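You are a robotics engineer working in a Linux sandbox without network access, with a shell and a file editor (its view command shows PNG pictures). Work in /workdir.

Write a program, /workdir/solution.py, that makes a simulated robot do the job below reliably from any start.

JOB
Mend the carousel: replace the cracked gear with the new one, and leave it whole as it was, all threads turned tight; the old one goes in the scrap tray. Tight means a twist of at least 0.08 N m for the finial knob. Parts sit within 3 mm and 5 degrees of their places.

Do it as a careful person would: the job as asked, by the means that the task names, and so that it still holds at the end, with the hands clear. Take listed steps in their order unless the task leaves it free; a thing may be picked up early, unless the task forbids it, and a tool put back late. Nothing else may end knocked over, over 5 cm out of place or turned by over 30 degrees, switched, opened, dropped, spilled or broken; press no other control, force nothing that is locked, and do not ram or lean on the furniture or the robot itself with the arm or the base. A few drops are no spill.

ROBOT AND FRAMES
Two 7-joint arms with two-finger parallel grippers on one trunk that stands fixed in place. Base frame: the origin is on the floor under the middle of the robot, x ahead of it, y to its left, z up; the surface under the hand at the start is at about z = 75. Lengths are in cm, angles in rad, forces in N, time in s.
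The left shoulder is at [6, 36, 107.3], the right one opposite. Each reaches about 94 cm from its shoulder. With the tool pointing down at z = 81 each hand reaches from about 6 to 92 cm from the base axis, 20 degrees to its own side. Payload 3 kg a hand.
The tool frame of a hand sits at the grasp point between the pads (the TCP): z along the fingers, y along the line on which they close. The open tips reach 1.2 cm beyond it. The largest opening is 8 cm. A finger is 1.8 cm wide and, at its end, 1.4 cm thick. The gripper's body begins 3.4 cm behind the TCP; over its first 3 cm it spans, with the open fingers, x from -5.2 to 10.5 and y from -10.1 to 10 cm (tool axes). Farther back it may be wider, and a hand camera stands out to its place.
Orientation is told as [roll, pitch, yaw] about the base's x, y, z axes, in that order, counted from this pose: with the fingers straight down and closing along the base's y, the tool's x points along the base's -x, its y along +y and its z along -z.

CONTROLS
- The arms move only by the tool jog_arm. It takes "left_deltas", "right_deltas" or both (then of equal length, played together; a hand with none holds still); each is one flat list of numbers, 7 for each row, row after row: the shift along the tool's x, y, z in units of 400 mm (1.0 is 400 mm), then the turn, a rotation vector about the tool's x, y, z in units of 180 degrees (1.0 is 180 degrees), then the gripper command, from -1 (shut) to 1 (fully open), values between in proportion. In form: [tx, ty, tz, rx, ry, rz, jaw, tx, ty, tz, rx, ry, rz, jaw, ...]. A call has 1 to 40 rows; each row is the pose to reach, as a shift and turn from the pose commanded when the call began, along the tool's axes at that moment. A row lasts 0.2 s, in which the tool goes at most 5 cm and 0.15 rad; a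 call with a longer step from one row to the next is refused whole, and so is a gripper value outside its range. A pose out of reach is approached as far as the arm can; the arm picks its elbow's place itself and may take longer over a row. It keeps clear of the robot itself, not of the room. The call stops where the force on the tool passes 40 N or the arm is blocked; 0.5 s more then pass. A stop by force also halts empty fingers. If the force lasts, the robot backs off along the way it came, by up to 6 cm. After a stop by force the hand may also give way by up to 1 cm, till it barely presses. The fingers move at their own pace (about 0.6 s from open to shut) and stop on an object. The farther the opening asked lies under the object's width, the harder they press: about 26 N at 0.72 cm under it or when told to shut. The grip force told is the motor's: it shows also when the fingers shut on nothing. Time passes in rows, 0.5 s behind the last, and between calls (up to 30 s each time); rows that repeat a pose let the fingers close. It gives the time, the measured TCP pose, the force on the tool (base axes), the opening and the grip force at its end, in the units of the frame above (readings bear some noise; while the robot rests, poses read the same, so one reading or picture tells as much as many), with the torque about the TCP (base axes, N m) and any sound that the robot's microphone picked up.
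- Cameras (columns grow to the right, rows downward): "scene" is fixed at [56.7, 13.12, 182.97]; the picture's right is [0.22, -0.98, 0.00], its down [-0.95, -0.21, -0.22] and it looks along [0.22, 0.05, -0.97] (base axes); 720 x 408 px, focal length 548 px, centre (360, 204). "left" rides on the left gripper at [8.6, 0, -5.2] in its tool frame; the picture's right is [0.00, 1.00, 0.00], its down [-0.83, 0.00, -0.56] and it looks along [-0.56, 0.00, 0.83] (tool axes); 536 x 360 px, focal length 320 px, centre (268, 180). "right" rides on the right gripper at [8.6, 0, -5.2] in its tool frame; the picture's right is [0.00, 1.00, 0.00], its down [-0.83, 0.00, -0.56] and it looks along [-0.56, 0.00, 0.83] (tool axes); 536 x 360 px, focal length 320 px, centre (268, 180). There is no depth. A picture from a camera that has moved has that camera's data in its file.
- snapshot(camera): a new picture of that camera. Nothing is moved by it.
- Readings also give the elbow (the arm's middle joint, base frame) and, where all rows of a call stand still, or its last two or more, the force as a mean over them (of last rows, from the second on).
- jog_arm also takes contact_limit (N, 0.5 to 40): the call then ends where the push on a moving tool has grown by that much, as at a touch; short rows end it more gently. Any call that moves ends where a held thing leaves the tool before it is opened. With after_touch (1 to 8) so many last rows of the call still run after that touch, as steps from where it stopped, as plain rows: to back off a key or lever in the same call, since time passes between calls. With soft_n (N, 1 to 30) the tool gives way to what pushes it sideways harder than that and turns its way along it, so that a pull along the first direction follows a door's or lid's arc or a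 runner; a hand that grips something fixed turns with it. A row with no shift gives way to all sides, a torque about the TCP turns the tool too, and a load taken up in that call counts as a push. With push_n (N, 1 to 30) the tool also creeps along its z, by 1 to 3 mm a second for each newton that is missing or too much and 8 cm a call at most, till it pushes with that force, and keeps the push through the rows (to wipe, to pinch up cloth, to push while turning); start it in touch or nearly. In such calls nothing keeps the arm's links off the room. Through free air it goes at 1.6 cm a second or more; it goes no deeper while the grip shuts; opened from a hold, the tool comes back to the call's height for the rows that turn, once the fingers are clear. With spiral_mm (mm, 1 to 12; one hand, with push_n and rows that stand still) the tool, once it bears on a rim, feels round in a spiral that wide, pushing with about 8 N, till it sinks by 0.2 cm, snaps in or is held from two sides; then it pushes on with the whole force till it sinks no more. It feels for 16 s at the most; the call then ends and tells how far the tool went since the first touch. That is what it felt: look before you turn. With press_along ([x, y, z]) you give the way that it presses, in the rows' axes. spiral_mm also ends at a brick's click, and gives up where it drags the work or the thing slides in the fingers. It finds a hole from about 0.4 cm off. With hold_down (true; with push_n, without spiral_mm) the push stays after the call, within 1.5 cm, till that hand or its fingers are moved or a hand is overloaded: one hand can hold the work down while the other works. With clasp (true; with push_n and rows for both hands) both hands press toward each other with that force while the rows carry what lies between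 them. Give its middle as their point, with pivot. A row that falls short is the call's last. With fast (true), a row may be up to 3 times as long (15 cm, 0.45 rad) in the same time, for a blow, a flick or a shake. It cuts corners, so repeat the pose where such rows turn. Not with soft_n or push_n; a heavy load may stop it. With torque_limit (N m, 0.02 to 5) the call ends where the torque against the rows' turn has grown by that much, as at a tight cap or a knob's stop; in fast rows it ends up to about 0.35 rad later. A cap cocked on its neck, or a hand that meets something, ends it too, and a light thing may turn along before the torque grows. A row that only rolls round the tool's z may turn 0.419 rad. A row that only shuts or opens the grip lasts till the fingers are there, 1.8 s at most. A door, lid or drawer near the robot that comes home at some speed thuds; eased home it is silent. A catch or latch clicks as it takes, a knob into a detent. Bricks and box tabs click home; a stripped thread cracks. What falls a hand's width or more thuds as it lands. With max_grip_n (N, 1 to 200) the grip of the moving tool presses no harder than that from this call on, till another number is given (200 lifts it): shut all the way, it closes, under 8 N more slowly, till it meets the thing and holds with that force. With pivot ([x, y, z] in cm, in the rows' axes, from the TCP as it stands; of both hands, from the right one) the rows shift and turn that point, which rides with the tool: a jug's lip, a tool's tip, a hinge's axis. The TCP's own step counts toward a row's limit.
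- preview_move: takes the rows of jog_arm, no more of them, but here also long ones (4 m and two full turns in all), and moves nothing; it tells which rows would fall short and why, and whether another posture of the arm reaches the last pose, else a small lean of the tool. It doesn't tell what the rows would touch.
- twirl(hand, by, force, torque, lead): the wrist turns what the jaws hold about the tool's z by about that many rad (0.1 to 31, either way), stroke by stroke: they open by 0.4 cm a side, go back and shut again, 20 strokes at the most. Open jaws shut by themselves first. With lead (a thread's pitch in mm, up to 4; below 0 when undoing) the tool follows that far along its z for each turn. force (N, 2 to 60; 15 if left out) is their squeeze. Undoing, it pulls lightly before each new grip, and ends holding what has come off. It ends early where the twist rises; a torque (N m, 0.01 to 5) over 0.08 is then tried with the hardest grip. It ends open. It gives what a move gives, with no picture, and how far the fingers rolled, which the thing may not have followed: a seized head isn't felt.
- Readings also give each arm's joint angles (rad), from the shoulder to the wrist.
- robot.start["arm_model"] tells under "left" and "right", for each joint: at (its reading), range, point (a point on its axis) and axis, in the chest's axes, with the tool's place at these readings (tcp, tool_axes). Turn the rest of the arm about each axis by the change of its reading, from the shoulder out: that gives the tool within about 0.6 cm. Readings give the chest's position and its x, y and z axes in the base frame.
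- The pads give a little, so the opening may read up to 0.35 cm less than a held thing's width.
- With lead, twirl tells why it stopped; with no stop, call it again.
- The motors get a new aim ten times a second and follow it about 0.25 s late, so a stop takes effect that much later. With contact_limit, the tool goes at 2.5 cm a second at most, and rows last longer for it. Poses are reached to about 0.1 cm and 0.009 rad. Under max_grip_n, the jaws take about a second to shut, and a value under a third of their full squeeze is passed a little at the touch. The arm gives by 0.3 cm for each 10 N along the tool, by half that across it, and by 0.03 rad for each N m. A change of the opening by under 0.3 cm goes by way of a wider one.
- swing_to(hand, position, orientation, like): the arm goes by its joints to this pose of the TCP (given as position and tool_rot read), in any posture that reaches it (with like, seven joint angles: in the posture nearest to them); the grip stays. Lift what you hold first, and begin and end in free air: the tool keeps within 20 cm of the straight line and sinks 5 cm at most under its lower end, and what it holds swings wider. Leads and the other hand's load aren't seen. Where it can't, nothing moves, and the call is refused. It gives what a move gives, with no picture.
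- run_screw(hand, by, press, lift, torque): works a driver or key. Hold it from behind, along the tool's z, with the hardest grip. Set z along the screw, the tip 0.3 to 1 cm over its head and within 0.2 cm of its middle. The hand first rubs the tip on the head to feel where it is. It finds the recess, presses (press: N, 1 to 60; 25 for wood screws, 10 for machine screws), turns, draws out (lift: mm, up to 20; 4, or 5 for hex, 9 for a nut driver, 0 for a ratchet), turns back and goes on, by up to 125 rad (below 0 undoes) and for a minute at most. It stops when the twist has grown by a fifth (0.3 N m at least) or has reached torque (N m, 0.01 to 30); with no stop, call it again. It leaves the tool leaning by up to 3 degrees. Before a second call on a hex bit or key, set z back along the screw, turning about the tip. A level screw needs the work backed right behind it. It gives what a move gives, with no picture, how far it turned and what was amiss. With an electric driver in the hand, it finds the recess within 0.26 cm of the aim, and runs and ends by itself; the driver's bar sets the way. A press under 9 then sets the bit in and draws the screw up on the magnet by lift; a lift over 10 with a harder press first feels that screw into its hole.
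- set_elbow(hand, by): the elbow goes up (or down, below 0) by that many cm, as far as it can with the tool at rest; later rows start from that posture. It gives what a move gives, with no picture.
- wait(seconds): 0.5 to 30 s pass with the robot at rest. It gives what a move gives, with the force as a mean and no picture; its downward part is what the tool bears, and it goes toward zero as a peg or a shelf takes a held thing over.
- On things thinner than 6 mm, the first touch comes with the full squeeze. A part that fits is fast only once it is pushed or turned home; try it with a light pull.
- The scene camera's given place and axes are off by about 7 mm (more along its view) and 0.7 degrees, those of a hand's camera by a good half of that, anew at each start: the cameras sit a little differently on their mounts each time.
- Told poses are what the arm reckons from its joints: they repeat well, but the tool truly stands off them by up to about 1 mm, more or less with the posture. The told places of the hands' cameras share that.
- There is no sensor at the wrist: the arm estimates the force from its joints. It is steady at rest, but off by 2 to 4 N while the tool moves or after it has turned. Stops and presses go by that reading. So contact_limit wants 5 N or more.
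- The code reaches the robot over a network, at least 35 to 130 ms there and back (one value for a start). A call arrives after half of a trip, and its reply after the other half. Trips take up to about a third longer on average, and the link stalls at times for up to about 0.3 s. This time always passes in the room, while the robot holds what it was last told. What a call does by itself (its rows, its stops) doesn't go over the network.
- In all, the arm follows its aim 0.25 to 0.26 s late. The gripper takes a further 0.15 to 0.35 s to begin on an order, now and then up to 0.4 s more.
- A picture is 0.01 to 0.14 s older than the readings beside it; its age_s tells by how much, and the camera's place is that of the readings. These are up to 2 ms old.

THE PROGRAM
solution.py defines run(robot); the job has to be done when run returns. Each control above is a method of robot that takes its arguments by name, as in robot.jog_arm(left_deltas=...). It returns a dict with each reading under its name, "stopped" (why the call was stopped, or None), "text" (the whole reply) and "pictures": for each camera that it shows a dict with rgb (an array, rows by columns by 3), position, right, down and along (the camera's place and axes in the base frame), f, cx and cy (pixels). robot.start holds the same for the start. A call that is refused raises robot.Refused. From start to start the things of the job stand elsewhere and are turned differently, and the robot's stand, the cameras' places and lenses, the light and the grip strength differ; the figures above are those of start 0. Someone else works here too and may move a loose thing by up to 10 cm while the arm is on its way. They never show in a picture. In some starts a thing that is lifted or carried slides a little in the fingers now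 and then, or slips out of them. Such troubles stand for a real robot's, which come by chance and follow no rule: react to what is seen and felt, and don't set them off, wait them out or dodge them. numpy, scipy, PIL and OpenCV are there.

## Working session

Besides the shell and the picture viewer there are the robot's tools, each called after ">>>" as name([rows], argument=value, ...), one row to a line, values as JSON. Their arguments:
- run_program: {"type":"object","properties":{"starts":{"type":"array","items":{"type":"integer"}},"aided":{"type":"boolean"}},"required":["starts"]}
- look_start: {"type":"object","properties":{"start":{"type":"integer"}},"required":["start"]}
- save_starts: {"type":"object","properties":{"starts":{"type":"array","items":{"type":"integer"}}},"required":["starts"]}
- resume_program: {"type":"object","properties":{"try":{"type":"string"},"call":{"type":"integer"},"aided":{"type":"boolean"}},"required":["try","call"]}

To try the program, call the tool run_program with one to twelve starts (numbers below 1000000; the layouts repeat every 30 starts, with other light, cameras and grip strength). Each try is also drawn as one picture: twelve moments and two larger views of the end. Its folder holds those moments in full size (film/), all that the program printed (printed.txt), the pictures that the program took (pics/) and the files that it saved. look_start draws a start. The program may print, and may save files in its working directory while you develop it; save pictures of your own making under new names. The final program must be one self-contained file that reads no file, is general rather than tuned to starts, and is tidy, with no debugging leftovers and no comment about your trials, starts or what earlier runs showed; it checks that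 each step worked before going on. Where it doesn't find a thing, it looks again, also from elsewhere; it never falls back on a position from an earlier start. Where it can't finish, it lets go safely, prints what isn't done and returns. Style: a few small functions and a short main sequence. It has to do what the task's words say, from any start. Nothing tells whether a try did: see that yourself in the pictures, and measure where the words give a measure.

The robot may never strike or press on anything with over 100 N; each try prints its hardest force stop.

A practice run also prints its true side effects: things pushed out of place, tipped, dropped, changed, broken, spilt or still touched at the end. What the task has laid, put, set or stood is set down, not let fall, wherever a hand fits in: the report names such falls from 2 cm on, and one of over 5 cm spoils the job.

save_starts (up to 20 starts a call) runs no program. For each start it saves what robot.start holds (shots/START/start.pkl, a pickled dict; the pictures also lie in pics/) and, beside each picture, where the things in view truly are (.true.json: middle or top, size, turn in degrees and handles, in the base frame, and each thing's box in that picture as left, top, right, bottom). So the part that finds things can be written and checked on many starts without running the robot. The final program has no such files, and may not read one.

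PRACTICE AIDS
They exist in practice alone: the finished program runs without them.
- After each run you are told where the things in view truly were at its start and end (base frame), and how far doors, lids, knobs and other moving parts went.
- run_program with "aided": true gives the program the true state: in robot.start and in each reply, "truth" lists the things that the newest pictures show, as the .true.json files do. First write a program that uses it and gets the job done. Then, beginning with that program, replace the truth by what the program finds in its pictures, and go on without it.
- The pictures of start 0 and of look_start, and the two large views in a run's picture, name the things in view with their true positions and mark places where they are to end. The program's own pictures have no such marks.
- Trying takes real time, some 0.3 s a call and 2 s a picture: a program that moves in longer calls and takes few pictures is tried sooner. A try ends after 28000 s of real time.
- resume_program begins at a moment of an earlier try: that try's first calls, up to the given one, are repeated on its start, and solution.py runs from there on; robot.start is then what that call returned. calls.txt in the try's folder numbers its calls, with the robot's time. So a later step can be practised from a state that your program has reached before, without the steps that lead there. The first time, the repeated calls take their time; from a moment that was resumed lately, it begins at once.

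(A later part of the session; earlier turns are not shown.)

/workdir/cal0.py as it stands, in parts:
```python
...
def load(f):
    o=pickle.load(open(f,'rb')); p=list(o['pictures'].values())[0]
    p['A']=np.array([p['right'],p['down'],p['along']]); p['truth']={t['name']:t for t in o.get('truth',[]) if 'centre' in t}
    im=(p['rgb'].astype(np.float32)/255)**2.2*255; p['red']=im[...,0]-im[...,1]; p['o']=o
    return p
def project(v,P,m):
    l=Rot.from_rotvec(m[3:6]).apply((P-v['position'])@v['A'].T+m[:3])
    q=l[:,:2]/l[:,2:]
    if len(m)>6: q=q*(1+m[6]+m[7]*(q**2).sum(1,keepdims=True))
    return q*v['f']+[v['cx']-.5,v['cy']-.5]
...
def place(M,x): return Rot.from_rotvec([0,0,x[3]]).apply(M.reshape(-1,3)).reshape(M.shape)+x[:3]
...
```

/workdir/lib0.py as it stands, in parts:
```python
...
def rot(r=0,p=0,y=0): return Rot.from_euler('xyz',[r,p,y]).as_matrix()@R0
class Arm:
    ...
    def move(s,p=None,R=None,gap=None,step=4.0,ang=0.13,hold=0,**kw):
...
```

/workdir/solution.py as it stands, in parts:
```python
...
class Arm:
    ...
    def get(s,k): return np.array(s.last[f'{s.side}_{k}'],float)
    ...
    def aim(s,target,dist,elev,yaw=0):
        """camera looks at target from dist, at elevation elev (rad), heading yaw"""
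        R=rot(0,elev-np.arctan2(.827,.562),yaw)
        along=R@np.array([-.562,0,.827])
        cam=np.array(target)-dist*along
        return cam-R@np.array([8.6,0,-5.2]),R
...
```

>>> run_program(starts=[9], aided=true)

```text
start 9: the program ran to its end; ended at 32 s after 20 calls; force stops 0; side effects: none; picture: runs/018_start9/film.png
truly, at the start (base frame, cm): carousel base middle [68.8, 16.8, 82.2], turned -126.0 degrees; base lid middle [68.8, 16.8, 78.6], turned -126.0 degrees; car platform middle [68.8, 16.8, 82.8], turned -126.0 degrees; striped canopy middle [68.8, 16.8, 86.5], turned -126.0 degrees; new gear middle [74.4, -2.1, 75.9], turned 7.0 degrees; finial knob middle [68.8, 16.8, 89.8], turned -126.0 degrees; scrap tray top [79.3, -14.8, 75.4], turned -115.0 degrees; scrap tray middle [79.3, -14.8, 76.5], turned -115.0 degrees
truly, at the end (base frame, cm): carousel base middle [68.8, 16.8, 82.2], turned -126.0 degrees; base lid middle [68.8, 16.8, 78.6], turned -126.0 degrees; car platform middle [68.8, 16.8, 82.8], turned -126.0 degrees; striped canopy middle [68.8, 16.8, 86.5], turned -126.0 degrees; new gear middle [74.4, -2.1, 75.9], turned 7.0 degrees; finial knob middle [68.8, 16.8, 89.8], turned -126.0 degrees; leaflet middle [98.8, 23.1, 88.3], turned -101.0 degrees
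, 'truth': [{'name': 'carousel base', 'centre': [68.8, 16.8, 82.2], 'size': [11.6, 11.6, 14.3], 'yaw': -126.0, 'tilt': 0, 'foot_top_z': [75.0, 89.3]}, {'name': 'base lid', 'centre': [68.8, 16.8, 78.6], 'size': [11.6, 11.6, 2.0], 'yaw': -126.0, 'tilt': 0, 'foot_top_z': [77.6, 79.6]}, {'name': 'car platform', 'centre': [68.8, 16.8, 82.8], 'size': [12.0, 12.0, 6.1], 'yaw': -126.0, 'tilt': 0, 'foot_top_z': [79.7, 85.8]}, {'name': 'striped canopy', 'centre': [68.8, 16.8, 86.5], 'size': [12.4, 12.4, 4.2], 'yaw': -126.0, 'tilt': 0, 'foot_top_z': [84.4, 88.6]}, {'name': 'new gear', 'centre': [74.4, -2.1, 75.9], 'size': [3.1, 3.1, 1.8], 'yaw': 7.0, 'tilt': 0, 'foot_top_z': [75.0, 76.8]}, {'name': 'finial knob', 'centre': [68.8, 16.8, 89.8], 'size': [2.4, 2.4, 2.1], 'yaw': -126.0, 'tilt': 0, 'foot_top_z': [88.7, 90.8]}, {'name': 'scrap tray', 'top': [79.3, -14.8, 75.4], 'size': [12.0, 9.0], 'yaw': -115.0}, {'name': 'leaflet', 'centre': [98.8, 23.1, 88.3], 'size': [42.0, 19.3, 26.5], 'yaw': -101.0, 'tilt': 0, 'foot_top_z': [75.0, 101.5]}]}
move [80. 15. 97.] t 18.4 p [80.08 14.89 96.98] rot [0.    0.728 3.138] F [ 4.7  9.2 -0.6] T [-0.5   0.52 -0.43] gap 8.0 g 0.1  
move [80. 15. 97.] t 19.1 p [79.96 14.98 96.97] rot [ 0.     0.728 -3.137] F [ 5.   8.6 -0.1] T [-0.44  0.52 -0.4 ] gap 8.0 g 0.0  
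move [80. 15. 97.] t 20.7 p [79.96 14.95 97.  ] rot [0.    0.728 3.137] F [ 5.   8.  -0.5] T [-0.49  0.46 -0.36] gap 8.0 g 0.0  
move [66. 40. 95.] t 23.6 p [65.99 39.92 94.9 ] rot [ 0.002  0.731 -3.136] F [ 4.6  9.8 -0.2] T [-0.65  0.57 -0.5 ] gap 8.0 g 0.0  
move [66. 40. 95.] t 24.5 p [66.02 39.99 95.06] rot [0.001 0.733 3.14 ] F [ 5.3  7.4 -1.2] T [-0.47  0.53 -0.38] gap 8.0 g 0.0  
move [66. 40. 95.] t 26.0 p [65.88 40.08 95.  ] rot [ 0.002  0.731 -3.138] F [ 3.8  8.4 -0.4] T [-0.51  0.48 -0.49] gap 8.0 g 0.1  
move [88. 30. 96.] t 28.6 p [87.97 29.94 95.9 ] rot [-0.002  0.728 -3.141] F [ 4.2  9.7 -1.2] T [-0.53  0.28 -0.53] gap 8.0 g 0.1  
move [88. 30. 96.] t 29.4 p [88.15 30.11 96.01] rot [-0.002  0.729  3.135] F [ 3.5 10.3  0.3] T [-0.56  0.39 -0.6 ] gap 8.0 g 0.0  
move [88. 30. 96.] t 30.2 p [87.95 29.91 95.96] rot [-0.002  0.73  -3.142] F [ 2.7 10.5  0. ] T [-0.61  0.37 -0.49] gap 8.0 g 0.2  
move [87.99 29.87 95.96] t 30.9 p [88.02 29.91 96.  ] rot [-0.002  0.73  -3.14 ] F [ 3.8 10.  -0.1] T [-0.54  0.46 -0.51] gap 8.0 g 0.0  
move [88.06 29.87 96.  ] t 31.8 p [88.02 29.89 95.99] rot [-0.002  0.73  -3.14 ] F [ 3.2 10.5 -0.2] T [-0.58  0.42 -0.52] gap 8.0 g 0.0
```

```bash
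cd /workdir; sed "s/'truth'.*//" runs/018_start9/printed.txt | head -9 | cut -c1-900; grep -h "^move" runs/010_start0/printed.txt | head -40 | cut -c1-150
```

```text
move [ 44. -46. 108.] t 3.2 p [ 44.   -46.   107.98] rot [ 0.004 -0.002  1.602] F [6.  4.4 0.4] T [-0.62  0.69 -0.24] gap 8.0 g 0.0  
move [ 44. -46. 108.] t 6.4 p [ 44.01 -45.94 108.02] rot [ 0.002  0.731 -3.14 ] F [7.7 0.5 1.6] T [-0.23  0.82 -0.4 ] gap 8.0 g 0.0  
move [ 44.  46. 108.] t 9.6 p [ 43.99  45.99 107.98] rot [ 0.002 -0.002 -1.6  ] F [ 4.1  7.7 -1.1] T [-0.66  0.59  0.04] gap 8.0 g 0.1  
move [ 44.  46. 108.] t 12.8 p [ 43.91  45.97 108.02] rot [0.    0.735 3.14 ] F [3.2 6.3 0. ] T [-0.31  0.28 -0.14] gap 8.0 g 0.0  
move [ 70.  30. 100.] t 15.8 p [ 69.93  30.1  100.06] rot [ 0.     0.733 -3.14 ] F [3.5 9.1 0.1] T [-0.69  0.37 -0.63] gap 8.0 g 0.0  
[80, 30, 78] {'stopped': None, 'text': 'every row is in reach', 'every row is in reach': '', 
[97, 30, 78] {'stopped': None, 'text': 'left hand would fall short: row 1 (row 1: the arm is stretched; short by 3.3 cm and 0.017 rad; no clear posture reaches the last pose from here)', 'left hand would fall short': 'row 1 (row 1: the arm is stretched; short by 3.3 cm and 0.017 rad; no clear posture reaches the last pose from here)', 
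[80, 30, 78] {'stopped': None, 'text': 'left hand would fall short: row 1 (row 1: joint 2, 7 at its end (1 is at the shoulder); short by 6.2 cm and 0.367 rad; another posture of the arm reaches the last pose)', 'left hand would fall short': 'row 1 (row 1: joint 2, 7 at its end (1 is at the shoulder); short by 6.2 cm and 0.367 rad; another posture of the arm reaches the last pose)', 
move [80. 15. 97.] t 18.4 p [80.08 14.89 96.98] rot [0.    0.728 3.138] F [ 4.7  9.2 -0.6] T [-0.5   0.52 -0.43] gap 8.0 g 0.1  
move [88.1  36.9  77.45] t 453.2 p [88.14 36.87 77.52] rot [-0.004  0.738  3.14 ] F [-1.2  0.4  0.7] T [-0.1  -0.06 -0.09] gap 4.2 g 0.0  
move [88.1  36.9  77.45] t 455.0 p [88.14 36.88 77.5 ] rot [-0.004  0.738  3.14 ] F [-1.2  0.4  0.5] T [-0.07 -0.1  -0.11] gap 2.72 g 26.2  
move [75.46 21.5  79.65] t 468.6 p [75.49 21.45 80.1 ] rot [-0.002  0.74   3.142] F [0.4 0.9 1.4] T [-0.15  0.07 -0.11] gap 2.72 g 25.9 stopped in row
move [75.49 21.45 79.65] t 469.9 p [75.49 21.44 80.1 ] rot [-0.001  0.738  3.141] F [ 0.  -0.1  0.5] T [-0.03  0.01  0.08] gap 2.72 g 25.6 stopped in 
move [90.1 24.3 79. ] t 479.3 p [90.1  24.3  78.97] rot [-0.007  0.733  3.138] F [1. 0. 1.] T [ 0.08  0.27 -0.05] gap 4.23 g 0.0  
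move [90.1 24.3 79. ] t 481.3 p [90.1  24.29 78.97] rot [-0.007  0.735  3.138] F [ 1.8 -0.2  0.6] T [0.14 0.41 0.06] gap 2.35 g 25.7  
move [75.61 21.4  83.3 ] t 491.0 p [75.6  21.36 87.38] rot [-0.002  0.733  3.14 ] F [-3.1 -1.5 -2.6] T [-0.15 -0.1   0.06] gap 2.35 g 25.7 stopped in 
move [75.6  21.36 87.38] t 512.9 p [75.51 21.79 83.69] rot [-0.007  0.733  3.14 ] F [-0.3  1.3  0.6] T [ 0.06 -0.17  0.01] gap 2.35 g 26.3  ['the left
move [75.51 21.79 83.3 ] t 514.0 p [75.51 21.8  83.69] rot [-0.005  0.731  3.14 ] F [-0.1  0.   0.7] T [-0.07  0.01 -0.01] gap 2.35 g 26.0 stopped in 
move [84.3 54.3 79.3] t 524.7 p [84.37 54.2  79.29] rot [-0.004  0.731  3.138] F [-0.5  1.5  0.1] T [-0.16 -0.15 -0.25] gap 4.14 g 0.2  
move [84.3 54.3 79.3] t 526.5 p [84.36 54.21 79.33] rot [-0.004  0.731  3.14 ] F [-0.3  1.6 -0.1] T [-0.24 -0.13 -0.26] gap 2.3 g 25.8  
move [75.46 21.55 88.3 ] t 534.2 p [75.47 21.51 92.24] rot [-0.003  0.733  3.14 ] F [-0.9  0.9  0.3] T [-0.08 -0.02 -0.05] gap 2.3 g 25.7 stopped in r
move [75.47 21.51 92.24] t 542.1 p [75.61 21.85 88.76] rot [-0.002  0.728  3.14 ] F [-0.9 -0.4  0.5] T [-0.06 -0.12  0.13] gap 2.3 g 25.8 stopped in r
move [75.61 21.85 88.3 ] t 543.4 p [75.62 21.83 88.76] rot [-0.003  0.728  3.138] F [0.5 0.1 0.5] T [0.07 0.06 0.  ] gap 2.3 g 26.0 stopped in row 2 (
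move [75.66 21.4  91.2 ] t 562.7 p [75.7  21.44 91.09] rot [-0.002  0.002  1.801] F [2.6 7.8 0.3] T [-0.92 -0.56  0.49] gap 2.35 g 26.2  
move [75.66 21.4  90.3 ] t 566.8 p [75.68 21.4  90.64] rot [0.    0.    1.801] F [-0.3 -0.3  0.5] T [0.23 0.03 0.  ] gap 2.35 g 26.2 stopped in row 17
```

```bash
cd /workdir; ls runs/018_start9/pics; cp runs/018_start9/pics/*5*scene.png pics/a.png 2>/dev/null || cp $(ls runs/018_start9/pics/*scene.png | tail -1) pics/a.png
```

```text
000_left.json
000_left.png
000_right.json
000_right.png
000_scene.json
000_scene.png
007_scene.json
007_scene.png
```

View /workdir/pics/a.png

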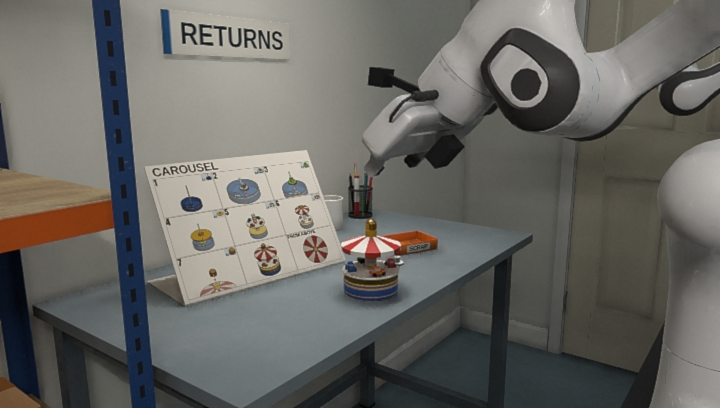

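```bash
cd /workdir; cat lib0.py > solution.py; cat >> solution.py <<'E'
def frame(lean,heading): return Rot.from_euler('xyz',[np.pi,-lean,heading]).as_matrix()
def run(robot):
    L=Arm(robot,'left'); Rr=Arm(robot,'right')
    Arm.rep=lambda s,tag='': print((s.pos-s.cp).round(2),end=' ')
    Rr.move([44,-46,108],rot(0,0,1.6))
    L.last=Rr.last
    L.move([44,46,108],rot(0,0,-1.6)); L.move(R=frame(.73,0))
    for p in ([80,15,101],[66,40,99],[88,30,99],[75,5,100],[70,25,99]):
        p=np.array(p,float)
        print('\nfast',end=' '); L.move(p,frame(.73,0))
        print('\n still',end=' ')
        for k in range(4): L.move(hold=1)
        print('\n slow',end=' ')
        for k in range(6): L.move(p-[0,0,.5*(k+1)],step=.1)
        print('\n side',end=' ')
        for k in range(4): L.move(L.cp+[.03,.03,0],step=.1)
E
```

```text
(no output)
```

>>> run_program(starts=[9], aided=true)

```text
start 9: the program ran to its end; ended at 108 s after 78 calls; force stops 0; side effects: none; picture: runs/019_start9/film.png
truly, at the start (base frame, cm): carousel base middle [68.8, 16.8, 82.2], turned -126.0 degrees; base lid middle [68.8, 16.8, 78.6], turned -126.0 degrees; car platform middle [68.8, 16.8, 82.8], turned -126.0 degrees; striped canopy middle [68.8, 16.8, 86.5], turned -126.0 degrees; new gear middle [74.4, -2.1, 75.9], turned 7.0 degrees; finial knob middle [68.8, 16.8, 89.8], turned -126.0 degrees; scrap tray top [79.3, -14.8, 75.4], turned -115.0 degrees; scrap tray middle [79.3, -14.8, 76.5], turned -115.0 degrees
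truly, at the end (base frame, cm): carousel base middle [68.8, 16.8, 82.2], turned -126.0 degrees; base lid middle [68.8, 16.8, 78.6], turned -126.0 degrees; car platform middle [68.8, 16.8, 82.8], turned -126.0 degrees; striped canopy middle [68.8, 16.8, 86.5], turned -126.0 degrees; new gear middle [74.4, -2.1, 75.9], turned 7.0 degrees; finial knob middle [68.8, 16.8, 89.8], turned -126.0 degrees; scrap tray top [79.3, -14.8, 75.4], turned -115.0 degrees; leaflet middle [98.8, 23.1, 88.3], turned -101.0 degrees
[ 0.    0.   -0.02] [-0.04 -0.02 -0.02] [ 0.   -0.11  0.02] 
fast [-0.01  0.11  0.02] 
 still [-0.05  0.    0.03] [-0.04  0.    0.03] [-0.04  0.    0.04] [-0.04 -0.01  0.04] 
 slow [-0.02  0.02  0.01] [-0.06  0.    0.04] [-0.02  0.    0.01] [0. 0. 0.] [-0.02 -0.03  0.06] [-0.02  0.    0.03] 
 side [0.03 0.   0.05] [-0.01 -0.03  0.05] [-0.04 -0.06  0.05] [ 0.02 -0.02  0.04] 
fast [-0.07 -0.04  0.03] 
 still [-0.05 -0.04  0.02] [-0.05 -0.03  0.02] [-0.05 -0.03  0.02] [-0.05 -0.04  0.02] 
 slow [ 0.01  0.   -0.01] [-0.02 -0.02  0.01] [-0.02  0.02  0.04] [-0.04 -0.01  0.02] [-0.03  0.03  0.01] [-0.01 -0.04  0.05] 
 side [-0.04 -0.06  0.06] [0.   0.   0.07] [-0.04 -0.04  0.06] [-0.07 -0.07  0.06] 
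fast [-0.01 -0.03  0.03] 
 still [-0.02  0.    0.04] [-0.02  0.    0.04] [-0.02  0.    0.04] [-0.02  0.01  0.04] 
 slow [-0.02  0.    0.03] [-0.02  0.04  0.03] [0.02 0.02 0.07] [0.01 0.02 0.05] [ 0.04 -0.04  0.11] [0.04 0.   0.09] 
 side [ 0.   -0.03  0.11] [-0.03 -0.06  0.11] [ 0.04 -0.01  0.08] [ 0.   -0.04  0.1 ] 
fast [-0.01 -0.04  0.03] 
 still [0.01 0.   0.03] [0.   0.   0.03] [0.   0.   0.03] [0.   0.   0.03] 
 slow [ 0.   -0.01  0.06] [ 0.01 -0.02  0.08] [ 0.   -0.02  0.06] [-0.01  0.03  0.03] [0.   0.   0.04] [0.04 0.02 0.11] 
 side [ 0.01 -0.01  0.11] [-0.02 -0.04  0.11] [ 0.02 -0.02  0.09] [-0.01 -0.05  0.1 ] 
fast [-0.04 -0.05  0.14] 
 still [-0.02 -0.05  0.12] [-0.02 -0.05  0.12] [-0.02 -0.05  0.12] [-0.02 -0.05  0.12] 
 slow [-0.04 -0.05  0.05] [ 0.03 -0.03  0.11] [-0.04  0.    0.13] [ 0.02 -0.03  0.11] [ 0.05 -0.01  0.13] [ 0.05 -0.03  0.1 ] 
 side [ 0.02 -0.07  0.11] [-0.01 -0.05  0.11] [ 0.03 -0.01  0.08] [-0.01 -0.05  0.09]
```

```bash
cd /workdir; cat > core.py <<'E'
"""Mend the carousel: take it apart, swap the cracked gear for the new one and rebuild it.

Lengths are in cm and angles in rad. A hand's attitude is a lean (of the fingers, out of the
vertical) and a heading (the way they lean; the hand's camera is on that side).
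"""
from dataclasses import dataclass

import cv2
import numpy as np
from scipy import ndimage
from scipy.optimize import least_squares
from scipy.spatial.transform import Rotation

UP = np.array([0.0, 0.0, 1.0])
TABLE = 75.0
AXLE_TOP, PIN_TOP, TRAY_FLOOR = 14.3, 2.7, 0.4  # above the table
LOOK_Z, CARRY_Z, SURVEY_Z = 93.5, 95.5, 108.0  # heights of the TCP
STATIONS = [(72, 38), (72, 2), (60, 2), (60, 38)]  # views that cover the table between them
FLAT, STEEP = np.radians(42), np.radians(30)  # leans that keep the gripper's body off the axle
PITCH = 0.1
STROKE = 5.2  # wrist roll for one turn of the finial
TRIES = 5
CELL = 0.5
GRID = np.stack(np.meshgrid(np.arange(45, 110, CELL), np.arange(-45, 80, CELL), indexing="ij"), -1)

# Weights of R, G and B under which a thing stands out.
RED, YELLOW, GREEN, BLUE, LIGHT = (1, -1, 0), (0.5, 0.5, -1), (0, 1, -1), (-1, 0, 1), (0.5, 0.5, 0)


class Trouble(Exception):
    """A step did not work."""


# ---------------------------------------------------------------- geometry

def ahead(heading):
    return np.array([np.cos(heading), np.sin(heading), 0.0 * heading]).T


def apart(a, b):
    """Distance as seen from above."""
    return np.linalg.norm(np.asarray(a)[..., :2] - np.asarray(b)[..., :2], axis=-1)


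def wrap(angle, period=2 * np.pi):
    return (angle + period / 2) % period - period / 2


def tool_frame(lean, heading):
    return Rotation.from_euler("xyz", [np.pi, -lean, heading])


def ring(radius, height, wall=0.0, hole=False, angles=None):
    """Outline samples (point, tangent, height of the wall below) with the part to their left."""
    if angles is None:
        angles = np.linspace(0, 2 * np.pi, 32 if hole else 96, endpoint=False)
    tangents = ahead(angles + (-1 if hole else 1) * np.pi / 2)
    return np.c_[radius * ahead(angles) + height * UP, tangents, np.full(len(angles), wall)]


def stripes():
    """Outline samples of the canopy's six red stripes."""
    samples = []
    for start in np.arange(6) * np.pi / 3:
        for angle, way in ((start, 1), (start + np.pi / 6, -1)):
            slope = ahead(angle) - 0.357 * UP
            samples += [[*(3.263 * UP + r * slope), *(way * slope), 0] for r in np.linspace(2, 5.8, 8)]
        samples += list(ring(6.2, 1.05, 1.05, angles=start + np.linspace(0.07, 0.45, 7)))
    return np.array(samples)


def block(x, half_width, back):
    """Points that fill a box in the tool frame."""
    spans = x, (-half_width, half_width), (-back[1], -back[0])
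    axes = [np.linspace(low, high, int((high - low) / 0.7) + 2) for low, high in spans]
    return np.stack(np.meshgrid(*axes), -1).reshape(-1, 3)


GRIPPER = np.vstack([
    block((-0.9, 0.9), 2.8, (-1.2, 1.0)), block((-0.9, 0.9), 4.0, (1.0, 3.4)),  # fingers
    block((-2.1, 2.1), 10.1, (3.4, 6.0)), block((-3.1, 3.1), 10.1, (6.0, 11.0)),  # body
    block((-5.2, -3.0), 1.7, (5.0, 9.0)), block((-4.4, 4.4), 4.4, (12.0, 22.0)),  # plug, wrist
    block((3.0, 8.5), 0.5, (8.0, 10.2)), block((7.6, 11.5), 1.3, (5.6, 9.1)),  # camera
])


@dataclass(eq=False)
class Part:
    name: str
    shade: tuple
    outline: np.ndarray
    solids: list  # upright cylinders (radius, height) that enclose it, the widest first
    seat: float = 0.0  # height of its underside above the table in the whole carousel
    hold: float = 0.0  # height of the grasp above its underside
    width: float = 0.0  # opening of the jaws on it
    lean: float = FLAT
    position: np.ndarray = None  # middle of its underside
    yaw: float = 0.0

    @property
    def radius(self):
        return self.solids[0][0]

    def grasp_point(self, position, heading):
        return position + self.hold * UP - 0.25 * self.lean * ahead(heading)


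# ---------------------------------------------------------------- vision

class View:
    """A picture of a hand's camera. mount is that camera's shift and turn from its told place."""

    def __init__(self, picture, mount):
        self.light = (picture["rgb"].astype(np.float32) / 255) ** 2.2
        self.origin = np.asarray(picture["position"])
        self.axes = np.array([picture["right"], picture["down"], picture["along"]])
        self.focal, self.centre = picture["f"], np.array([picture["cx"], picture["cy"]]) - 0.5
        self.mount = mount

    def project(self, points, change=0.0):
        mount = self.mount + change
        local = (points - self.origin) @ self.axes.T + mount[:3]
        local = local + np.cross(mount[3:], local)
        return self.centre + self.focal * local[..., :2] / local[..., 2:]


def sample(image, pixels):
    return ndimage.map_coordinates(image, [pixels[..., 1], pixels[..., 0]], order=1, cval=np.nan)


def posed(outline, pose, view):
    """Points and tangents of an outline as a view sees it: a wall that faces it shows its foot."""
    turn = Rotation.from_euler("zyx", pose[3:6])
    points, tangents = turn.apply(outline[:, :3]) + pose[:3], turn.apply(outline[:, 3:6])
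    facing = (np.cross(tangents, turn.apply(UP)) * (view.origin - points)).sum(1) > 0
    return points - np.outer(facing * outline[:, 6], turn.apply(UP)), tangents


def find_edges(view, part, pose, reach):
    """For each outline sample: whether an edge lies within reach, its pixel and its normal."""
    points, tangents = posed(part.outline, pose, view)
    pixels = view.project(points)
    along = view.project(points + 0.01 * tangents) - pixels
    normals = along[:, ::-1] * [-1, 1] / np.linalg.norm(along, axis=1, keepdims=True)
    steps = np.arange(-reach - 2, reach + 2.1, 0.25)
    lines = pixels[:, None] + steps[:, None] * normals[:, None]
    profiles = sample(view.light @ np.float32(part.shade), lines)
    fall = np.nan_to_num(-ndimage.gaussian_filter(profiles, (1, 4), order=(0, 1), truncate=2))[:, 8:-8]
    best = fall.argmax(1)
    clear = fall.max(1) > 0.005 * sample(view.light.max(2), pixels)
    found = clear & (best > 0) & (best < fall.shape[1] - 1)
    return found, pixels + steps[8 + best, None] * normals, normals


def fit(part, views, shift=(1, 1, 0), turn=(0.2, 0, 0), mount=(0, 0)):
    """Fit a part's outline to the views. The arguments tell how far each unknown may be off.

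    Returns its pose (position, yaw, two tilts), the change of the camera's mount and the share
    of the outline that lies on edges.
    """
    start = np.r_[part.position, part.yaw, np.zeros(8)]
    spread = np.r_[shift, turn, np.repeat(mount, 3)]
    unknown = np.zeros(12)

    def misses(unknown):
        pose = start + spread * unknown
        gaps = [((view.project(posed(part.outline, pose, view)[0], pose[6:]) - pixels) * normals)
                .sum(1)[found] for view, (found, pixels, normals) in zip(views, edges)]
        return np.concatenate(gaps + [0.3 * unknown])

    for reach in (14, 8, 5, 3):
        edges = [find_edges(view, part, start + spread * unknown, reach) for view in views]
        result = least_squares(misses, unknown, loss="cauchy", f_scale=reach / 5, max_nfev=12)
        unknown = result.x
    pose = start + spread * unknown
    return pose[:6], pose[6:], (abs(result.fun[:-12]) < 1.5).sum() / len(part.outline) / len(views)
E
echo
```

```text
(no output)
```

```bash
cd /workdir; python - <<'E'
s=open('core.py').read()
s=s.replace('''    pixels = view.project(points)
    along = view.project(points + 0.01 * tangents) - pixels''','''    pixels = view.project(points, pose[6:])
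    along = view.project(points + 0.01 * tangents, pose[6:]) - pixels''')
s+='''

def spot(part, view):
    raise NotImplementedError


def stripe_yaw(canopy, view):
    angles = np.linspace(0, 2 * np.pi, 180, endpoint=False)
    red = sample(view.light @ np.float32(RED), view.project(canopy.position + 1.7 * UP + 4.5 * ahead(angles)))
    return np.angle(np.nansum(red * np.exp(6j * angles))) / 6 - np.pi / 12


def bare_table(view, height):
    """The cells of GRID where the view shows empty table: its largest smooth and bright area."""
    tone = ndimage.gaussian_filter(np.log(view.light + 0.01), (1.5, 1.5, 0))
    smooth = np.hypot(*np.gradient(tone, axis=(0, 1))).max(2) < 0.035
    bright = tone[..., 1] > np.percentile(tone[..., 1][smooth], 70) - 0.7
    areas, _ = ndimage.label(ndimage.binary_erosion(smooth & bright))
    table = areas == np.bincount(areas[areas > 0]).argmax()
    return sample(np.float32(table), view.project(np.dstack([GRID, np.full(GRID.shape[:2], height)]))) > 0.5


# ---------------------------------------------------------------- moving a hand

class Hand:
    def __init__(self, robot, side):
        self.robot, self.side = robot, side
        self.sign = 1 if side == "left" else -1
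        self.shoulder = np.array([6, 36 * self.sign, 107.3])
        self.mount = np.zeros(6)
        self.opening = 8.0
        self.lean, self.heading = 0.0, np.pi * self.sign
        self.read(robot.start)

    def read(self, reply):
        self.position = np.array(reply[f"{self.side}_position"], float)
        self.frame = Rotation.from_euler("xyz", reply[f"{self.side}_tool_rot"]) * tool_frame(0, np.pi)
        self.gap = reply[f"{self.side}_finger_gap"]
        self.aim = self.position, self.frame
        return reply["stopped"]

    def jog(self, rows, **options):
        """Play rows of (shift, turn) in the tool's axes; returns why they stopped, if they did."""
        rows = np.c_[np.array(rows) / np.repeat([40, np.pi], 3), np.full(len(rows), self.opening / 4 - 1)]
        return self.read(self.robot.jog_arm(**{f"{self.side}_deltas": rows.ravel().tolist()}, **options))

    def move(self, position, attitude=None, step=4.0, **options):
        """Go in a straight line; returns why it stopped, if it did."""
        start = np.r_[self.aim[0], self.lean, self.heading]
        end = np.r_[position, start[3:] if attitude is None else attitude]
        count = int(max(np.linalg.norm((end - start)[:3]) / step, np.linalg.norm((end - start)[3:]) / 0.12)) + 1
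        for leg in np.array_split(np.linspace(start, end, count + 1)[1:], count // 25 + 1):
            origin, back = self.aim[0], self.aim[1].inv()
            stopped = self.jog([np.r_[back.apply(pose[:3] - origin), (back * tool_frame(*pose[3:])).as_rotvec()]
                                for pose in leg], **options)
            if stopped:
                return stopped
            self.lean, self.heading = leg[-1, 3:]
            frames = Rotation.concatenate([tool_frame(self.lean, self.heading), self.frame])
            self.aim = 0.7 * leg[-1, :3] + 0.3 * self.position, frames.mean([0.7, 0.3])
        return None

    def settle(self, position):
        """Creep up to a position, and close in on it as far as the arm can."""
        for _ in range(4):
            self.move(position, step=0.2)
            if apart(self.position, position) < 0.035:
                break

    def level(self, height, **options):
        return self.move(np.r_[self.aim[0][:2], height], **options)

    def press(self, position, step=0.1):
        return self.move(position, step=step, contact_limit=5)

    def travel(self, position, attitude):
        """Go to a pose above everything on the table, rising first where the hand is low."""
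        if self.position[2] < LOOK_Z - 0.5:
            self.level(LOOK_Z, step=2.5)
        return self.move(position, attitude)

    def jaws(self, opening, force=200):
        self.opening, aim = opening, self.aim
        self.jog([np.zeros(6)] * 2, max_grip_n=force)
        self.aim = aim

    def roll(self, angle, advance=0.0):
        """Turn the upright hand clockwise while it sinks by advance."""
        shares = np.linspace(0, 1, int(abs(angle) / 0.4) + 2)[1:]
        position, frame = self.aim
        if self.jog(np.outer(shares, [0, 0, advance, 0, 0, angle])):
            raise Trouble("the wrist was stopped while turning")
        self.heading -= angle
        self.aim = position - advance * UP, frame * Rotation.from_rotvec([0, 0, angle])

    def twirl(self, angle, **options):
        stopped = self.read(self.robot.twirl(hand=self.side, by=angle, lead=10 * PITCH * np.sign(angle), **options))
        x, y, _ = self.frame.apply([1, 0, 0])
        middle = self.outward(self.position) + 2.1
        self.heading = middle + wrap(np.arctan2(y, x) - middle)
        return stopped or ""

    def outward(self, position):
        return np.arctan2(position[1] - self.shoulder[1], position[0] - self.shoulder[0])

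    def slack(self, position, attitude):
        """By how much the arm could stretch farther at a pose."""
        fingers = tool_frame(*attitude).apply(UP)
        arm = position - 20.7 * fingers - self.shoulder
        return 71.9 - np.hypot(arm @ fingers, np.linalg.norm(np.cross(arm, fingers), axis=-1) - 8.8)

    def view(self):
        return View(self.robot.snapshot(camera=self.side)["pictures"][self.side], self.mount)

    def look(self, place, height=LOOK_Z):
        """A view from straight above a place, or from as near to that as the arm reaches."""
        attitude = FLAT, self.outward(place) / 2
        position = np.r_[place[:2], height] - 4 * ahead(attitude[1])
        position -= max(0, 2 - self.slack(position, attitude)) * ahead(self.outward(position))
        self.opening = 8.0
        self.travel(position, attitude)
        return self.view()

    def rest(self):
        self.travel([44, 46 * self.sign, SURVEY_Z], (self.lean, self.heading))
        self.move(self.aim[0], (FLAT, 0))


# ---------------------------------------------------------------- the job

class Bench:
    """The things on the table, and the steps that handle them."""

    def __init__(self, robot):
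        self.left, self.right = Hand(robot, "left"), Hand(robot, "right")
        self.hand = self.left
        self.table = TABLE
        gear = np.vstack([ring(1.45, 0.6, 0.6), ring(0.2, 1.8, hole=True)]), [(1.6, 0.7), (0.8, 1.8)]
        self.base = Part("base", BLUE, ring(5.8, 3.4, 3.4), [(5.8, 3.4), (0.3, AXLE_TOP)])
        self.old_gear = Part("cracked gear", LIGHT, *gear, 1.0, 2.05, 1.23, STEEP)
        self.new_gear = Part("new gear", LIGHT, *gear, 1.0, 2.05, 1.23, STEEP)
        self.drive = Part("green gear", GREEN, np.vstack([ring(1.85, 0.6, 0.6), ring(0.35, 2.55, hole=True)]),
                          [(2.0, 0.7), (0.9, 2.6)], 2.15, 2.65, 1.7)
        self.lid = Part("lid", YELLOW, ring(5.8, 1.0, 0.2), [(5.8, 1.0), (1.4, 2.0)], 2.6, 2.47, 2.72)
        self.platform = Part("platform", LIGHT, ring(6.0, 0.4, 0.4), [(6.0, 2.4), (1.2, 6.1)], 4.7, 4.4, 2.35)
        self.canopy = Part("canopy", RED, stripes(), [(6.2, 2.0), (3.6, 2.9), (1.2, 4.2)], 9.4, 4.3, 2.3)
        self.finial = Part("finial", YELLOW, ring(1.17, 1.3, 1.3), [(1.2, 2.1)], 13.7, 1.35, 2.33, 0.0)
        self.tray = Part("tray", RED, None, [(7.5, 3.0)])
        self.stack = [self.base, self.old_gear, self.drive, self.lid, self.platform, self.canopy, self.finial]
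        self.things = self.stack + [self.new_gear, self.tray]

    # ---- finding things

    def survey(self):
        """Find the carousel, calibrate the camera on its canopy and map the table."""
        self.right.rest()
        self.left.rest()
        hand, canopy = self.left, self.canopy
        overviews = [hand.look(station, SURVEY_Z) for station in STATIONS]
        canopy.position = next(p for p in (spot(canopy, view) for view in overviews) if p is not None)
        views = [hand.look(canopy.position, 104)]
        canopy.position = spot(canopy, views[0])
        canopy.yaw = stripe_yaw(canopy, views[0])
        views.append(hand.look(canopy.position))
        out = hand.outward(canopy.position)
        for heading in np.arange(4) * np.pi / 2:
            hand.move(np.r_[canopy.position[:2], LOOK_Z] - ahead(out), (0, out + heading))
            views.append(hand.view())
        pose, change, share = fit(canopy, views, (1, 1, 1), mount=(0.3, 0.005))
        hand.mount += change
        self.table = pose[2] - canopy.seat
        canopy.yaw = pose[3]
        for part in self.stack:
            part.position = np.r_[pose[:2], self.table + part.seat]
        self.bare = np.any([bare_table(view, self.table) for view in overviews], 0)
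        for part in self.new_gear, self.tray:
            part.position = next(p for p in (spot(part, view) for view in overviews) if p is not None)
            part.position[2] = self.table

    def measure(self, part, view):
        pose, _, share = fit(part, [view])
        if part in self.stack and part not in (self.old_gear, self.new_gear):
            shift = pose[:3] - part.position
            for other in self.stack:
                other.position = other.position + shift
        part.position, part.yaw = pose[:3], pose[3]
        return share > 0.3

    def locate(self, part):
        for _ in range(TRIES):
            expected = part.position
            view = self.hand.look(expected)
            found = spot(part, view)
            if found is None:
                break
            if part in self.stack and part not in (self.old_gear, self.new_gear):
                for other in self.stack:
                    other.position = other.position + (found - expected) * [1, 1, 0]
            part.position = np.r_[found[:2], expected[2]]
            if apart(found, expected) < 2 and (part.outline is None or self.measure(part, view)):
                return
        raise Trouble(f"the {part.name} cannot be found")

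    # ---- planning

    def clearance(self, position, attitude, part):
        """How far the gripper at a pose stays from all things but the part."""
        points = tool_frame(*attitude).apply(GRIPPER) + position
        gaps = [9.0]
        for other in self.things:
            for radius, height in other.solids:
                if other is not part and apart(position, other.position) > radius:
                    gaps.append(np.maximum(apart(points, other.position) - radius,
                                           points[:, 2] - other.position[2] - height).min())
        return min(gaps)

    def attitude(self, hand, part, position):
        """The most natural attitude in which a hand can hold the part at a position, or None."""
        if apart(position, self.base.position) < 1:
            return part.lean, 0.0
        if apart(position, self.base.position) < 4:
            x, y, _ = self.base.position - position
            return part.lean, min(np.arctan2(y, x) + np.radians([-45, 45]), key=lambda h: abs(h - 0.2))
        for turn in sorted(np.radians(np.arange(-30, 121, 10)), key=abs):
            attitude = part.lean, hand.outward(position) / 2 + hand.sign * turn
            point = part.grasp_point(position, attitude[1])
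            slack = min(hand.slack(point, attitude), hand.slack(np.r_[point[:2], CARRY_Z], attitude))
            if slack > 1 and self.clearance(point, attitude, part) > 0.6:
                return attitude
        return None

    def free_place(self, part, hands):
        """The bare place nearest to the carousel where the hands can set the part down."""
        room = ndimage.distance_transform_edt(self.bare) * CELL > max(part.radius + 1.5, 5)
        for other in self.things:
            if other is not part:
                both = part.radius + other.radius
                room &= apart(GRID, other.position) > (both + 3 if both < 5 else 15 if other is self.base else 13.5)
        places = np.c_[GRID[room], np.full(room.sum(), self.table)]
        for place in places[np.argsort(apart(places, self.base.position))][::3]:
            if all(self.attitude(hand, part, place) for hand in hands):
                return place
        raise Trouble(f"there is no room for the {part.name}")

    def use(self, hand):
        """Let the other hand go out of the way. A new hand's camera is checked against the base."""
        if hand is not self.hand:
            self.hand.rest()
            self.hand = hand
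            if not hand.mount.any():
                views = [hand.look(self.base.position, height) for height in (104, LOOK_Z)]
                hand.mount += fit(self.base, views, (0, 0, 0), mount=(0.3, 0.005))[1]

    # ---- handling

    def grasp(self, part):
        hand = self.hand
        for _ in range(TRIES):
            self.locate(part)
            attitude = self.attitude(hand, part, part.position)
            if attitude is None:
                break
            point = part.grasp_point(part.position, attitude[1])
            hand.opening = part.width + 1.5
            hand.travel(np.r_[point[:2], LOOK_Z], attitude)
            hand.move(point + 3.3 * UP, step=2.5)
            expected = part.position
            if not self.measure(part, hand.view()) or apart(part.position, expected) > 0.3:
                continue
            hand.move(part.grasp_point(part.position, attitude[1]), step=0.4, contact_limit=8)
            hand.jaws(0)
            if abs(hand.gap - part.width) < 0.25:
                self.in_hand = hand.frame.inv().apply(part.position - hand.position), part.yaw - hand.heading
                return
            hand.jaws(part.width + 1.5)
        raise Trouble(f"the {part.name} cannot be grasped")

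    def carry(self, part, place, attitude):
        """Bring the held part over a place; returns where the TCP must go to put it there."""
        hand = self.hand
        hand.level(CARRY_Z, step=1.5)
        hand.move(np.r_[part.grasp_point(place, attitude[1])[:2], CARRY_Z], attitude, step=3)
        if abs(hand.gap - part.width) > 0.4:
            raise Trouble(f"the {part.name} slipped out of the fingers")
        part.position = hand.position + hand.frame.apply(self.in_hand[0])
        part.yaw = hand.heading + self.in_hand[1]
        pose, _, share = fit(part, [hand.view()], (0.3, 0.3, 0.05))
        if part is not self.finial:
            part.position = pose[:3]
        return place + hand.position - part.position

    def release(self, part, place):
        self.hand.jaws(part.width + 1.2)
        part.position = place

    def set_down(self, part, place):
        hand = self.hand
        goal = self.carry(part, place, self.attitude(hand, part, place))
        if part in self.stack:
            self.stack.remove(part)
        hand.move(goal + 1.2 * UP, step=2.5)
        hand.view()
        hand.press(goal - 0.3 * UP)
        self.release(part, place)

    def take_off(self, part):
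        self.grasp(part)
        self.set_down(part, self.free_place(part, [self.left]))

    def put_on(self, part, place, entry):
        """Lower a part over the axle or pin whose tip it meets at the height entry."""
        hand = self.hand
        self.grasp(part)
        goal = self.carry(part, place, self.attitude(hand, part, place))
        meet = goal + (entry - part.seat) * UP
        hand.move(meet + 0.8 * UP, step=2.5)
        hand.settle(meet + 0.3 * UP)
        hand.view()
        if part is self.finial:
            hand.press(meet - 0.3 * UP)
            return
        if hand.press(meet - 0.7 * UP) and hand.position[2] > meet[2] - 0.35:
            down = hand.frame.inv().apply(-UP).tolist()
            hand.jog([np.zeros(6)] * 4, push_n=4, spiral_mm=3, press_along=down)
        for _ in range(TRIES):
            if hand.position[2] > goal[2] + 0.7:
                hand.press(np.r_[hand.aim[0][:2], goal[2] + 0.4], step=0.4)
        hand.press(np.r_[hand.aim[0][:2], goal[2] - 0.3])
        if hand.position[2] > goal[2] + 0.25:
            raise Trouble(f"the {part.name} does not go home")
        self.release(part, place)
        self.stack.append(part)

    def relay(self, part, taker):
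        """Set a part down where the other hand reaches it too, and change hands."""
        self.grasp(part)
        self.set_down(part, self.free_place(part, [self.left, self.right]))
        self.use(taker)

    def turn_finial(self, way, strokes, force):
        hand = self.hand
        for _ in range(strokes):
            hand.jaws(self.finial.width + 1.1)
            hand.roll(hand.heading - hand.outward(hand.position) - 2.3 - way * STROKE / 2)
            hand.jaws(0, force)
            hand.roll(way * STROKE, way * STROKE / 2 / np.pi * PITCH)

    # ---- the steps

    def unscrew(self):
        self.grasp(self.finial)
        self.turn_finial(-1, 6, 200)
        if "come off" not in self.hand.twirl(-20):
            raise Trouble("the finial does not come off")
        self.set_down(self.finial, self.free_place(self.finial, [self.left]))

    def swap_gears(self):
        old, new = self.old_gear, self.new_gear
        self.locate(self.tray)
        self.locate(self.base)
        self.locate(old)
        pin = old.position - self.base.position
        if not self.attitude(self.left, old, self.tray.position + TRAY_FLOOR * UP):
            self.relay(old, self.right)
        self.grasp(old)
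        self.set_down(old, self.tray.position + TRAY_FLOOR * UP)
        self.locate(old)
        self.locate(new)
        if not self.attitude(self.left, new, new.position):
            self.use(self.right)
            self.relay(new, self.left)
        self.use(self.left)
        self.locate(self.base)
        self.put_on(new, self.base.position + pin, PIN_TOP)
        self.locate(new)

    def refit(self, part):
        self.locate(max(self.stack, key=lambda other: other.radius + other.seat / 100))
        self.put_on(part, self.base.position + part.seat * UP, 3.9 if part is self.lid else AXLE_TOP)

    def screw(self):
        self.refit(self.finial)
        self.turn_finial(1, 6, 12)
        if "rose" not in self.hand.twirl(20, torque=0.1):
            raise Trouble("the finial is not tight")
        self.locate(self.canopy)


def run(robot):
    bench = Bench(robot)
    covers = [bench.canopy, bench.platform, bench.lid, bench.drive]
    try:
        bench.survey()
        bench.unscrew()
        for part in covers:
            bench.take_off(part)
        bench.swap_gears()
        for part in reversed(covers):
            bench.refit(part)
        bench.screw()
        print("The carousel is mended.")
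    except Trouble as trouble:
        print(f"The carousel is not mended: {trouble}.")
        for station in STATIONS:
            bench.hand.look(station, SURVEY_Z)
    bench.hand.rest()
'''
open('core.py','w').write(s)
E
cat > dev.py <<'E'


# ================= development wrapper =================
import pickle as _pk, sys as _sys, time as _time, traceback as _tb
np.set_printoptions(suppress=True, precision=2, linewidth=200)
_NAMES={'base':'carousel base','cracked gear':'cracked gear','new gear':'new gear','green gear':'green gear','lid':'base lid','platform':'car platform','canopy':'striped canopy','finial':'finial knob','tray':'scrap tray'}
class _Dev:
    truth={}; n=0; t=0; bench=None; seen={}
def _who():
    f=_sys._getframe(2); out=[]; part=None
    while f and f.f_code.co_name not in ('run',):
        if f.f_code.co_name not in ('jog','<listcomp>','<genexpr>','call'): out.append(f.f_code.co_name)
        if part is None and isinstance(f.f_locals.get('part'),Part): part=f.f_locals['part']
        f=f.f_back
    return '<'.join(out[:4]),part
def _true(part):
    for k,t in _Dev.truth.items():
        if k==_NAMES[part.name] or (part.name=='green gear' and 'gear' in k and k not in ('new gear','cracked gear')): return t
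def _ts(part):
    t=part and _true(part)
    return f"{part.name} true {t['centre'][:2]} foot {t['foot_top_z'][0]} y{t['yaw']:.0f} t{t['tilt']}" if t else ''
class _Robot:
    def __init__(s,r): s.r=r; s.start=r.start; s.Refused=r.Refused
    def __getattr__(s,name):
        def call(**kw):
            who,part=_who(); _Dev.n+=1
            try: o=getattr(s.r,name)(**kw)
            except s.r.Refused as e: print(f'#{_Dev.n} REFUSED',who,e); raise
            if name=='snapshot':
                _Dev.truth={t['name']:t for t in o.get('truth',[]) if 'centre' in t}
                b=_Dev.bench; h=b.hand; pic=dict(o['pictures'][kw['camera']]); del pic['rgb']
                _pk.dump(dict(pic=pic,truth=_Dev.truth,who=who,part=part and part.name,side=kw['camera'],mount=h.mount.copy(),table=b.table,pos=h.position,quat=h.frame.as_quat(),gap=h.gap,
                    things={p.name:(None if p.position is None else p.position.copy(),p.yaw) for p in b.things},stack=[p.name for p in b.stack]),open(f'v{_Dev.n:03d}.pkl','wb'))
                print(f'#{_Dev.n} snap {who} {_ts(part)} | {_ts(b.base)}')
            elif 'time' in o:
                side=kw.get('hand') or ('left' if 'left_deltas' in kw else 'right')
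                extra=[x[:90] for x in o['text'].split('\n') if not x.startswith(('left_','right_','left joints','right joints','chest','time','stops so','stopped'))]
                print(f"#{_Dev.n} t{o['time']} {side[0]} {who} p{np.array(o[side+'_position'])} F{np.array(o[side+'_ft_force'])} gap {o[side+'_finger_gap']} g{o[side+'_grasp_force']}",'STOP '+o['stopped'][:150] if o['stopped'] else '',extra or '')
            return o
        return call
_fit=fit
def fit(part,views,*a,**k):
    r=_fit(part,views,*a,**k); t=_true(part)
    print('   fit',part.name,r[0][:3],'d',r[0][:3]-part.position,'ang',np.degrees(r[0][3:6]).round(1),'share %.2f'%r[2],*(['err',r[0][:2]-t['centre'][:2]] if t else []),*(['mount',r[1][:3],np.degrees(r[1][3:])] if r[1].any() else []))
    return r
_init=Bench.__init__
def _init2(s,*a): _init(s,*a); _Dev.bench=s
Bench.__init__=_init2
_run=run
def run(robot):
    try: _run(_Robot(robot))
    except Exception: print(_tb.format_exc())
    print(' '*2500)
E
cat > dev_truth.py <<'E'
def spot(part,view):
    t=_true(part)
    return t and np.r_[t['centre'][:2],t['foot_top_z'][0]]
E
cat core.py dev.py dev_truth.py > solution.py; python -c "import solution"; grep -h -o "'name': '[a-z ]*gear'" -r runs/*/printed.txt | sort | uniq -c; python - <<'E'
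import pickle
print([t['name'] for t in pickle.load(open('/workdir/runs/008_start0/a8.pkl','rb'))['truth']])
E
```

```text
     13 'name': 'new gear'
['carousel base', 'green drive gear', 'base lid', 'car platform', 'striped canopy', 'new gear', 'finial knob', 'cracked gear', 'leaflet']
```

```bash
cd /workdir; python - <<'E'
s=open('core.py').read()
s=s.replace('''            hand.jaws(self.finial.width + 1.1)
            hand.roll(hand.heading - hand.outward(hand.position) - 2.3 - way * STROKE / 2)
            hand.jaws(0, force)
            hand.roll(way * STROKE, way * STROKE / 2 / np.pi * PITCH)
''','''            hand.jaws(0, force)
            hand.roll(way * STROKE, way * STROKE / 2 / np.pi * PITCH)
            hand.jaws(self.finial.width + 1.1)
            hand.roll(-way * STROKE)
''')
s=s.replace('''        if apart(position, self.base.position) < 1:
            return part.lean, 0.0
''','''        if apart(position, self.base.position) < 1:
            if part is self.finial:
                return 0.0, hand.outward(position) - 0.3 + (part not in self.stack) * STROKE
            return part.lean, 0.0
''')
open('core.py','w').write(s)
E
cat core.py dev.py dev_truth.py > solution.py
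```

```text
(no output)
```

>>> run_program(starts=[0,19], aided=true)

```text
start 0: the program ran to its end; ended at 150 s after 72 calls; force stops 0; side effects: none; picture: runs/020_start0/film.png
truly, at the start (base frame, cm): carousel base middle [75.5, 21.3, 82.2], turned -57.0 degrees; base lid middle [75.5, 21.3, 78.6], turned -57.0 degrees; car platform middle [75.5, 21.3, 82.8], turned -57.0 degrees; striped canopy middle [75.5, 21.3, 86.5], turned -57.0 degrees; new gear middle [70.8, 35.1, 75.9], turned -169.0 degrees; finial knob middle [75.5, 21.3, 89.8], turned -57.0 degrees; scrap tray top [81.7, -6.0, 75.4], turned -65.0 degrees; scrap tray middle [81.7, -6.0, 76.5], turned -65.0 degrees
truly, at the end (base frame, cm): carousel base middle [75.5, 21.3, 82.2], turned -53.0 degrees; base lid middle [75.5, 21.3, 78.6], turned -53.0 degrees; car platform middle [75.5, 21.3, 82.8], turned -53.0 degrees; striped canopy middle [75.5, 21.3, 86.5], turned -53.0 degrees; new gear middle [70.8, 35.1, 75.9], turned -169.0 degrees; finial knob middle [75.5, 21.3, 90.3], turned -153.0 degrees; scrap tray top [81.7, -6.0, 75.4], turned -65.0 degrees

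start 19: the program ran to its end; ended at 34 s after 23 calls; force stops 0; side effects: none; picture: runs/020_start19/film.png
truly, at the start (base frame, cm): carousel base middle [79.5, 7.9, 82.2], turned -109.0 degrees; base lid middle [79.5, 7.9, 78.6], turned -109.0 degrees; car platform middle [79.5, 7.9, 82.8], turned -109.0 degrees; striped canopy middle [79.5, 7.9, 86.5], turned -109.0 degrees; new gear middle [87.0, -7.7, 75.9], turned -175.0 degrees; finial knob middle [79.5, 7.9, 89.8], turned -109.0 degrees; scrap tray top [70.7, -13.5, 75.4], turned -78.0 degrees; scrap tray middle [70.7, -13.5, 76.5], turned -78.0 degrees
truly, at the end (base frame, cm): carousel base middle [79.5, 7.9, 82.2], turned -109.0 degrees; base lid middle [79.5, 7.9, 78.6], turned -109.0 degrees; car platform middle [79.5, 7.9, 82.8], turned -109.0 degrees; striped canopy middle [79.5, 7.9, 86.5], turned -109.0 degrees; new gear middle [87.0, -7.7, 75.9], turned -175.0 degrees; finial knob middle [79.5, 7.9, 89.8], turned -109.0 degrees; scrap tray top [70.7, -13.5, 75.4], turned -78.0 degrees; scrap tray middle [70.7, -13.5, 76.5], turned -78.0 degrees; leaflet middle [106.8, 24.4, 88.3], turned -106.0 degrees
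```

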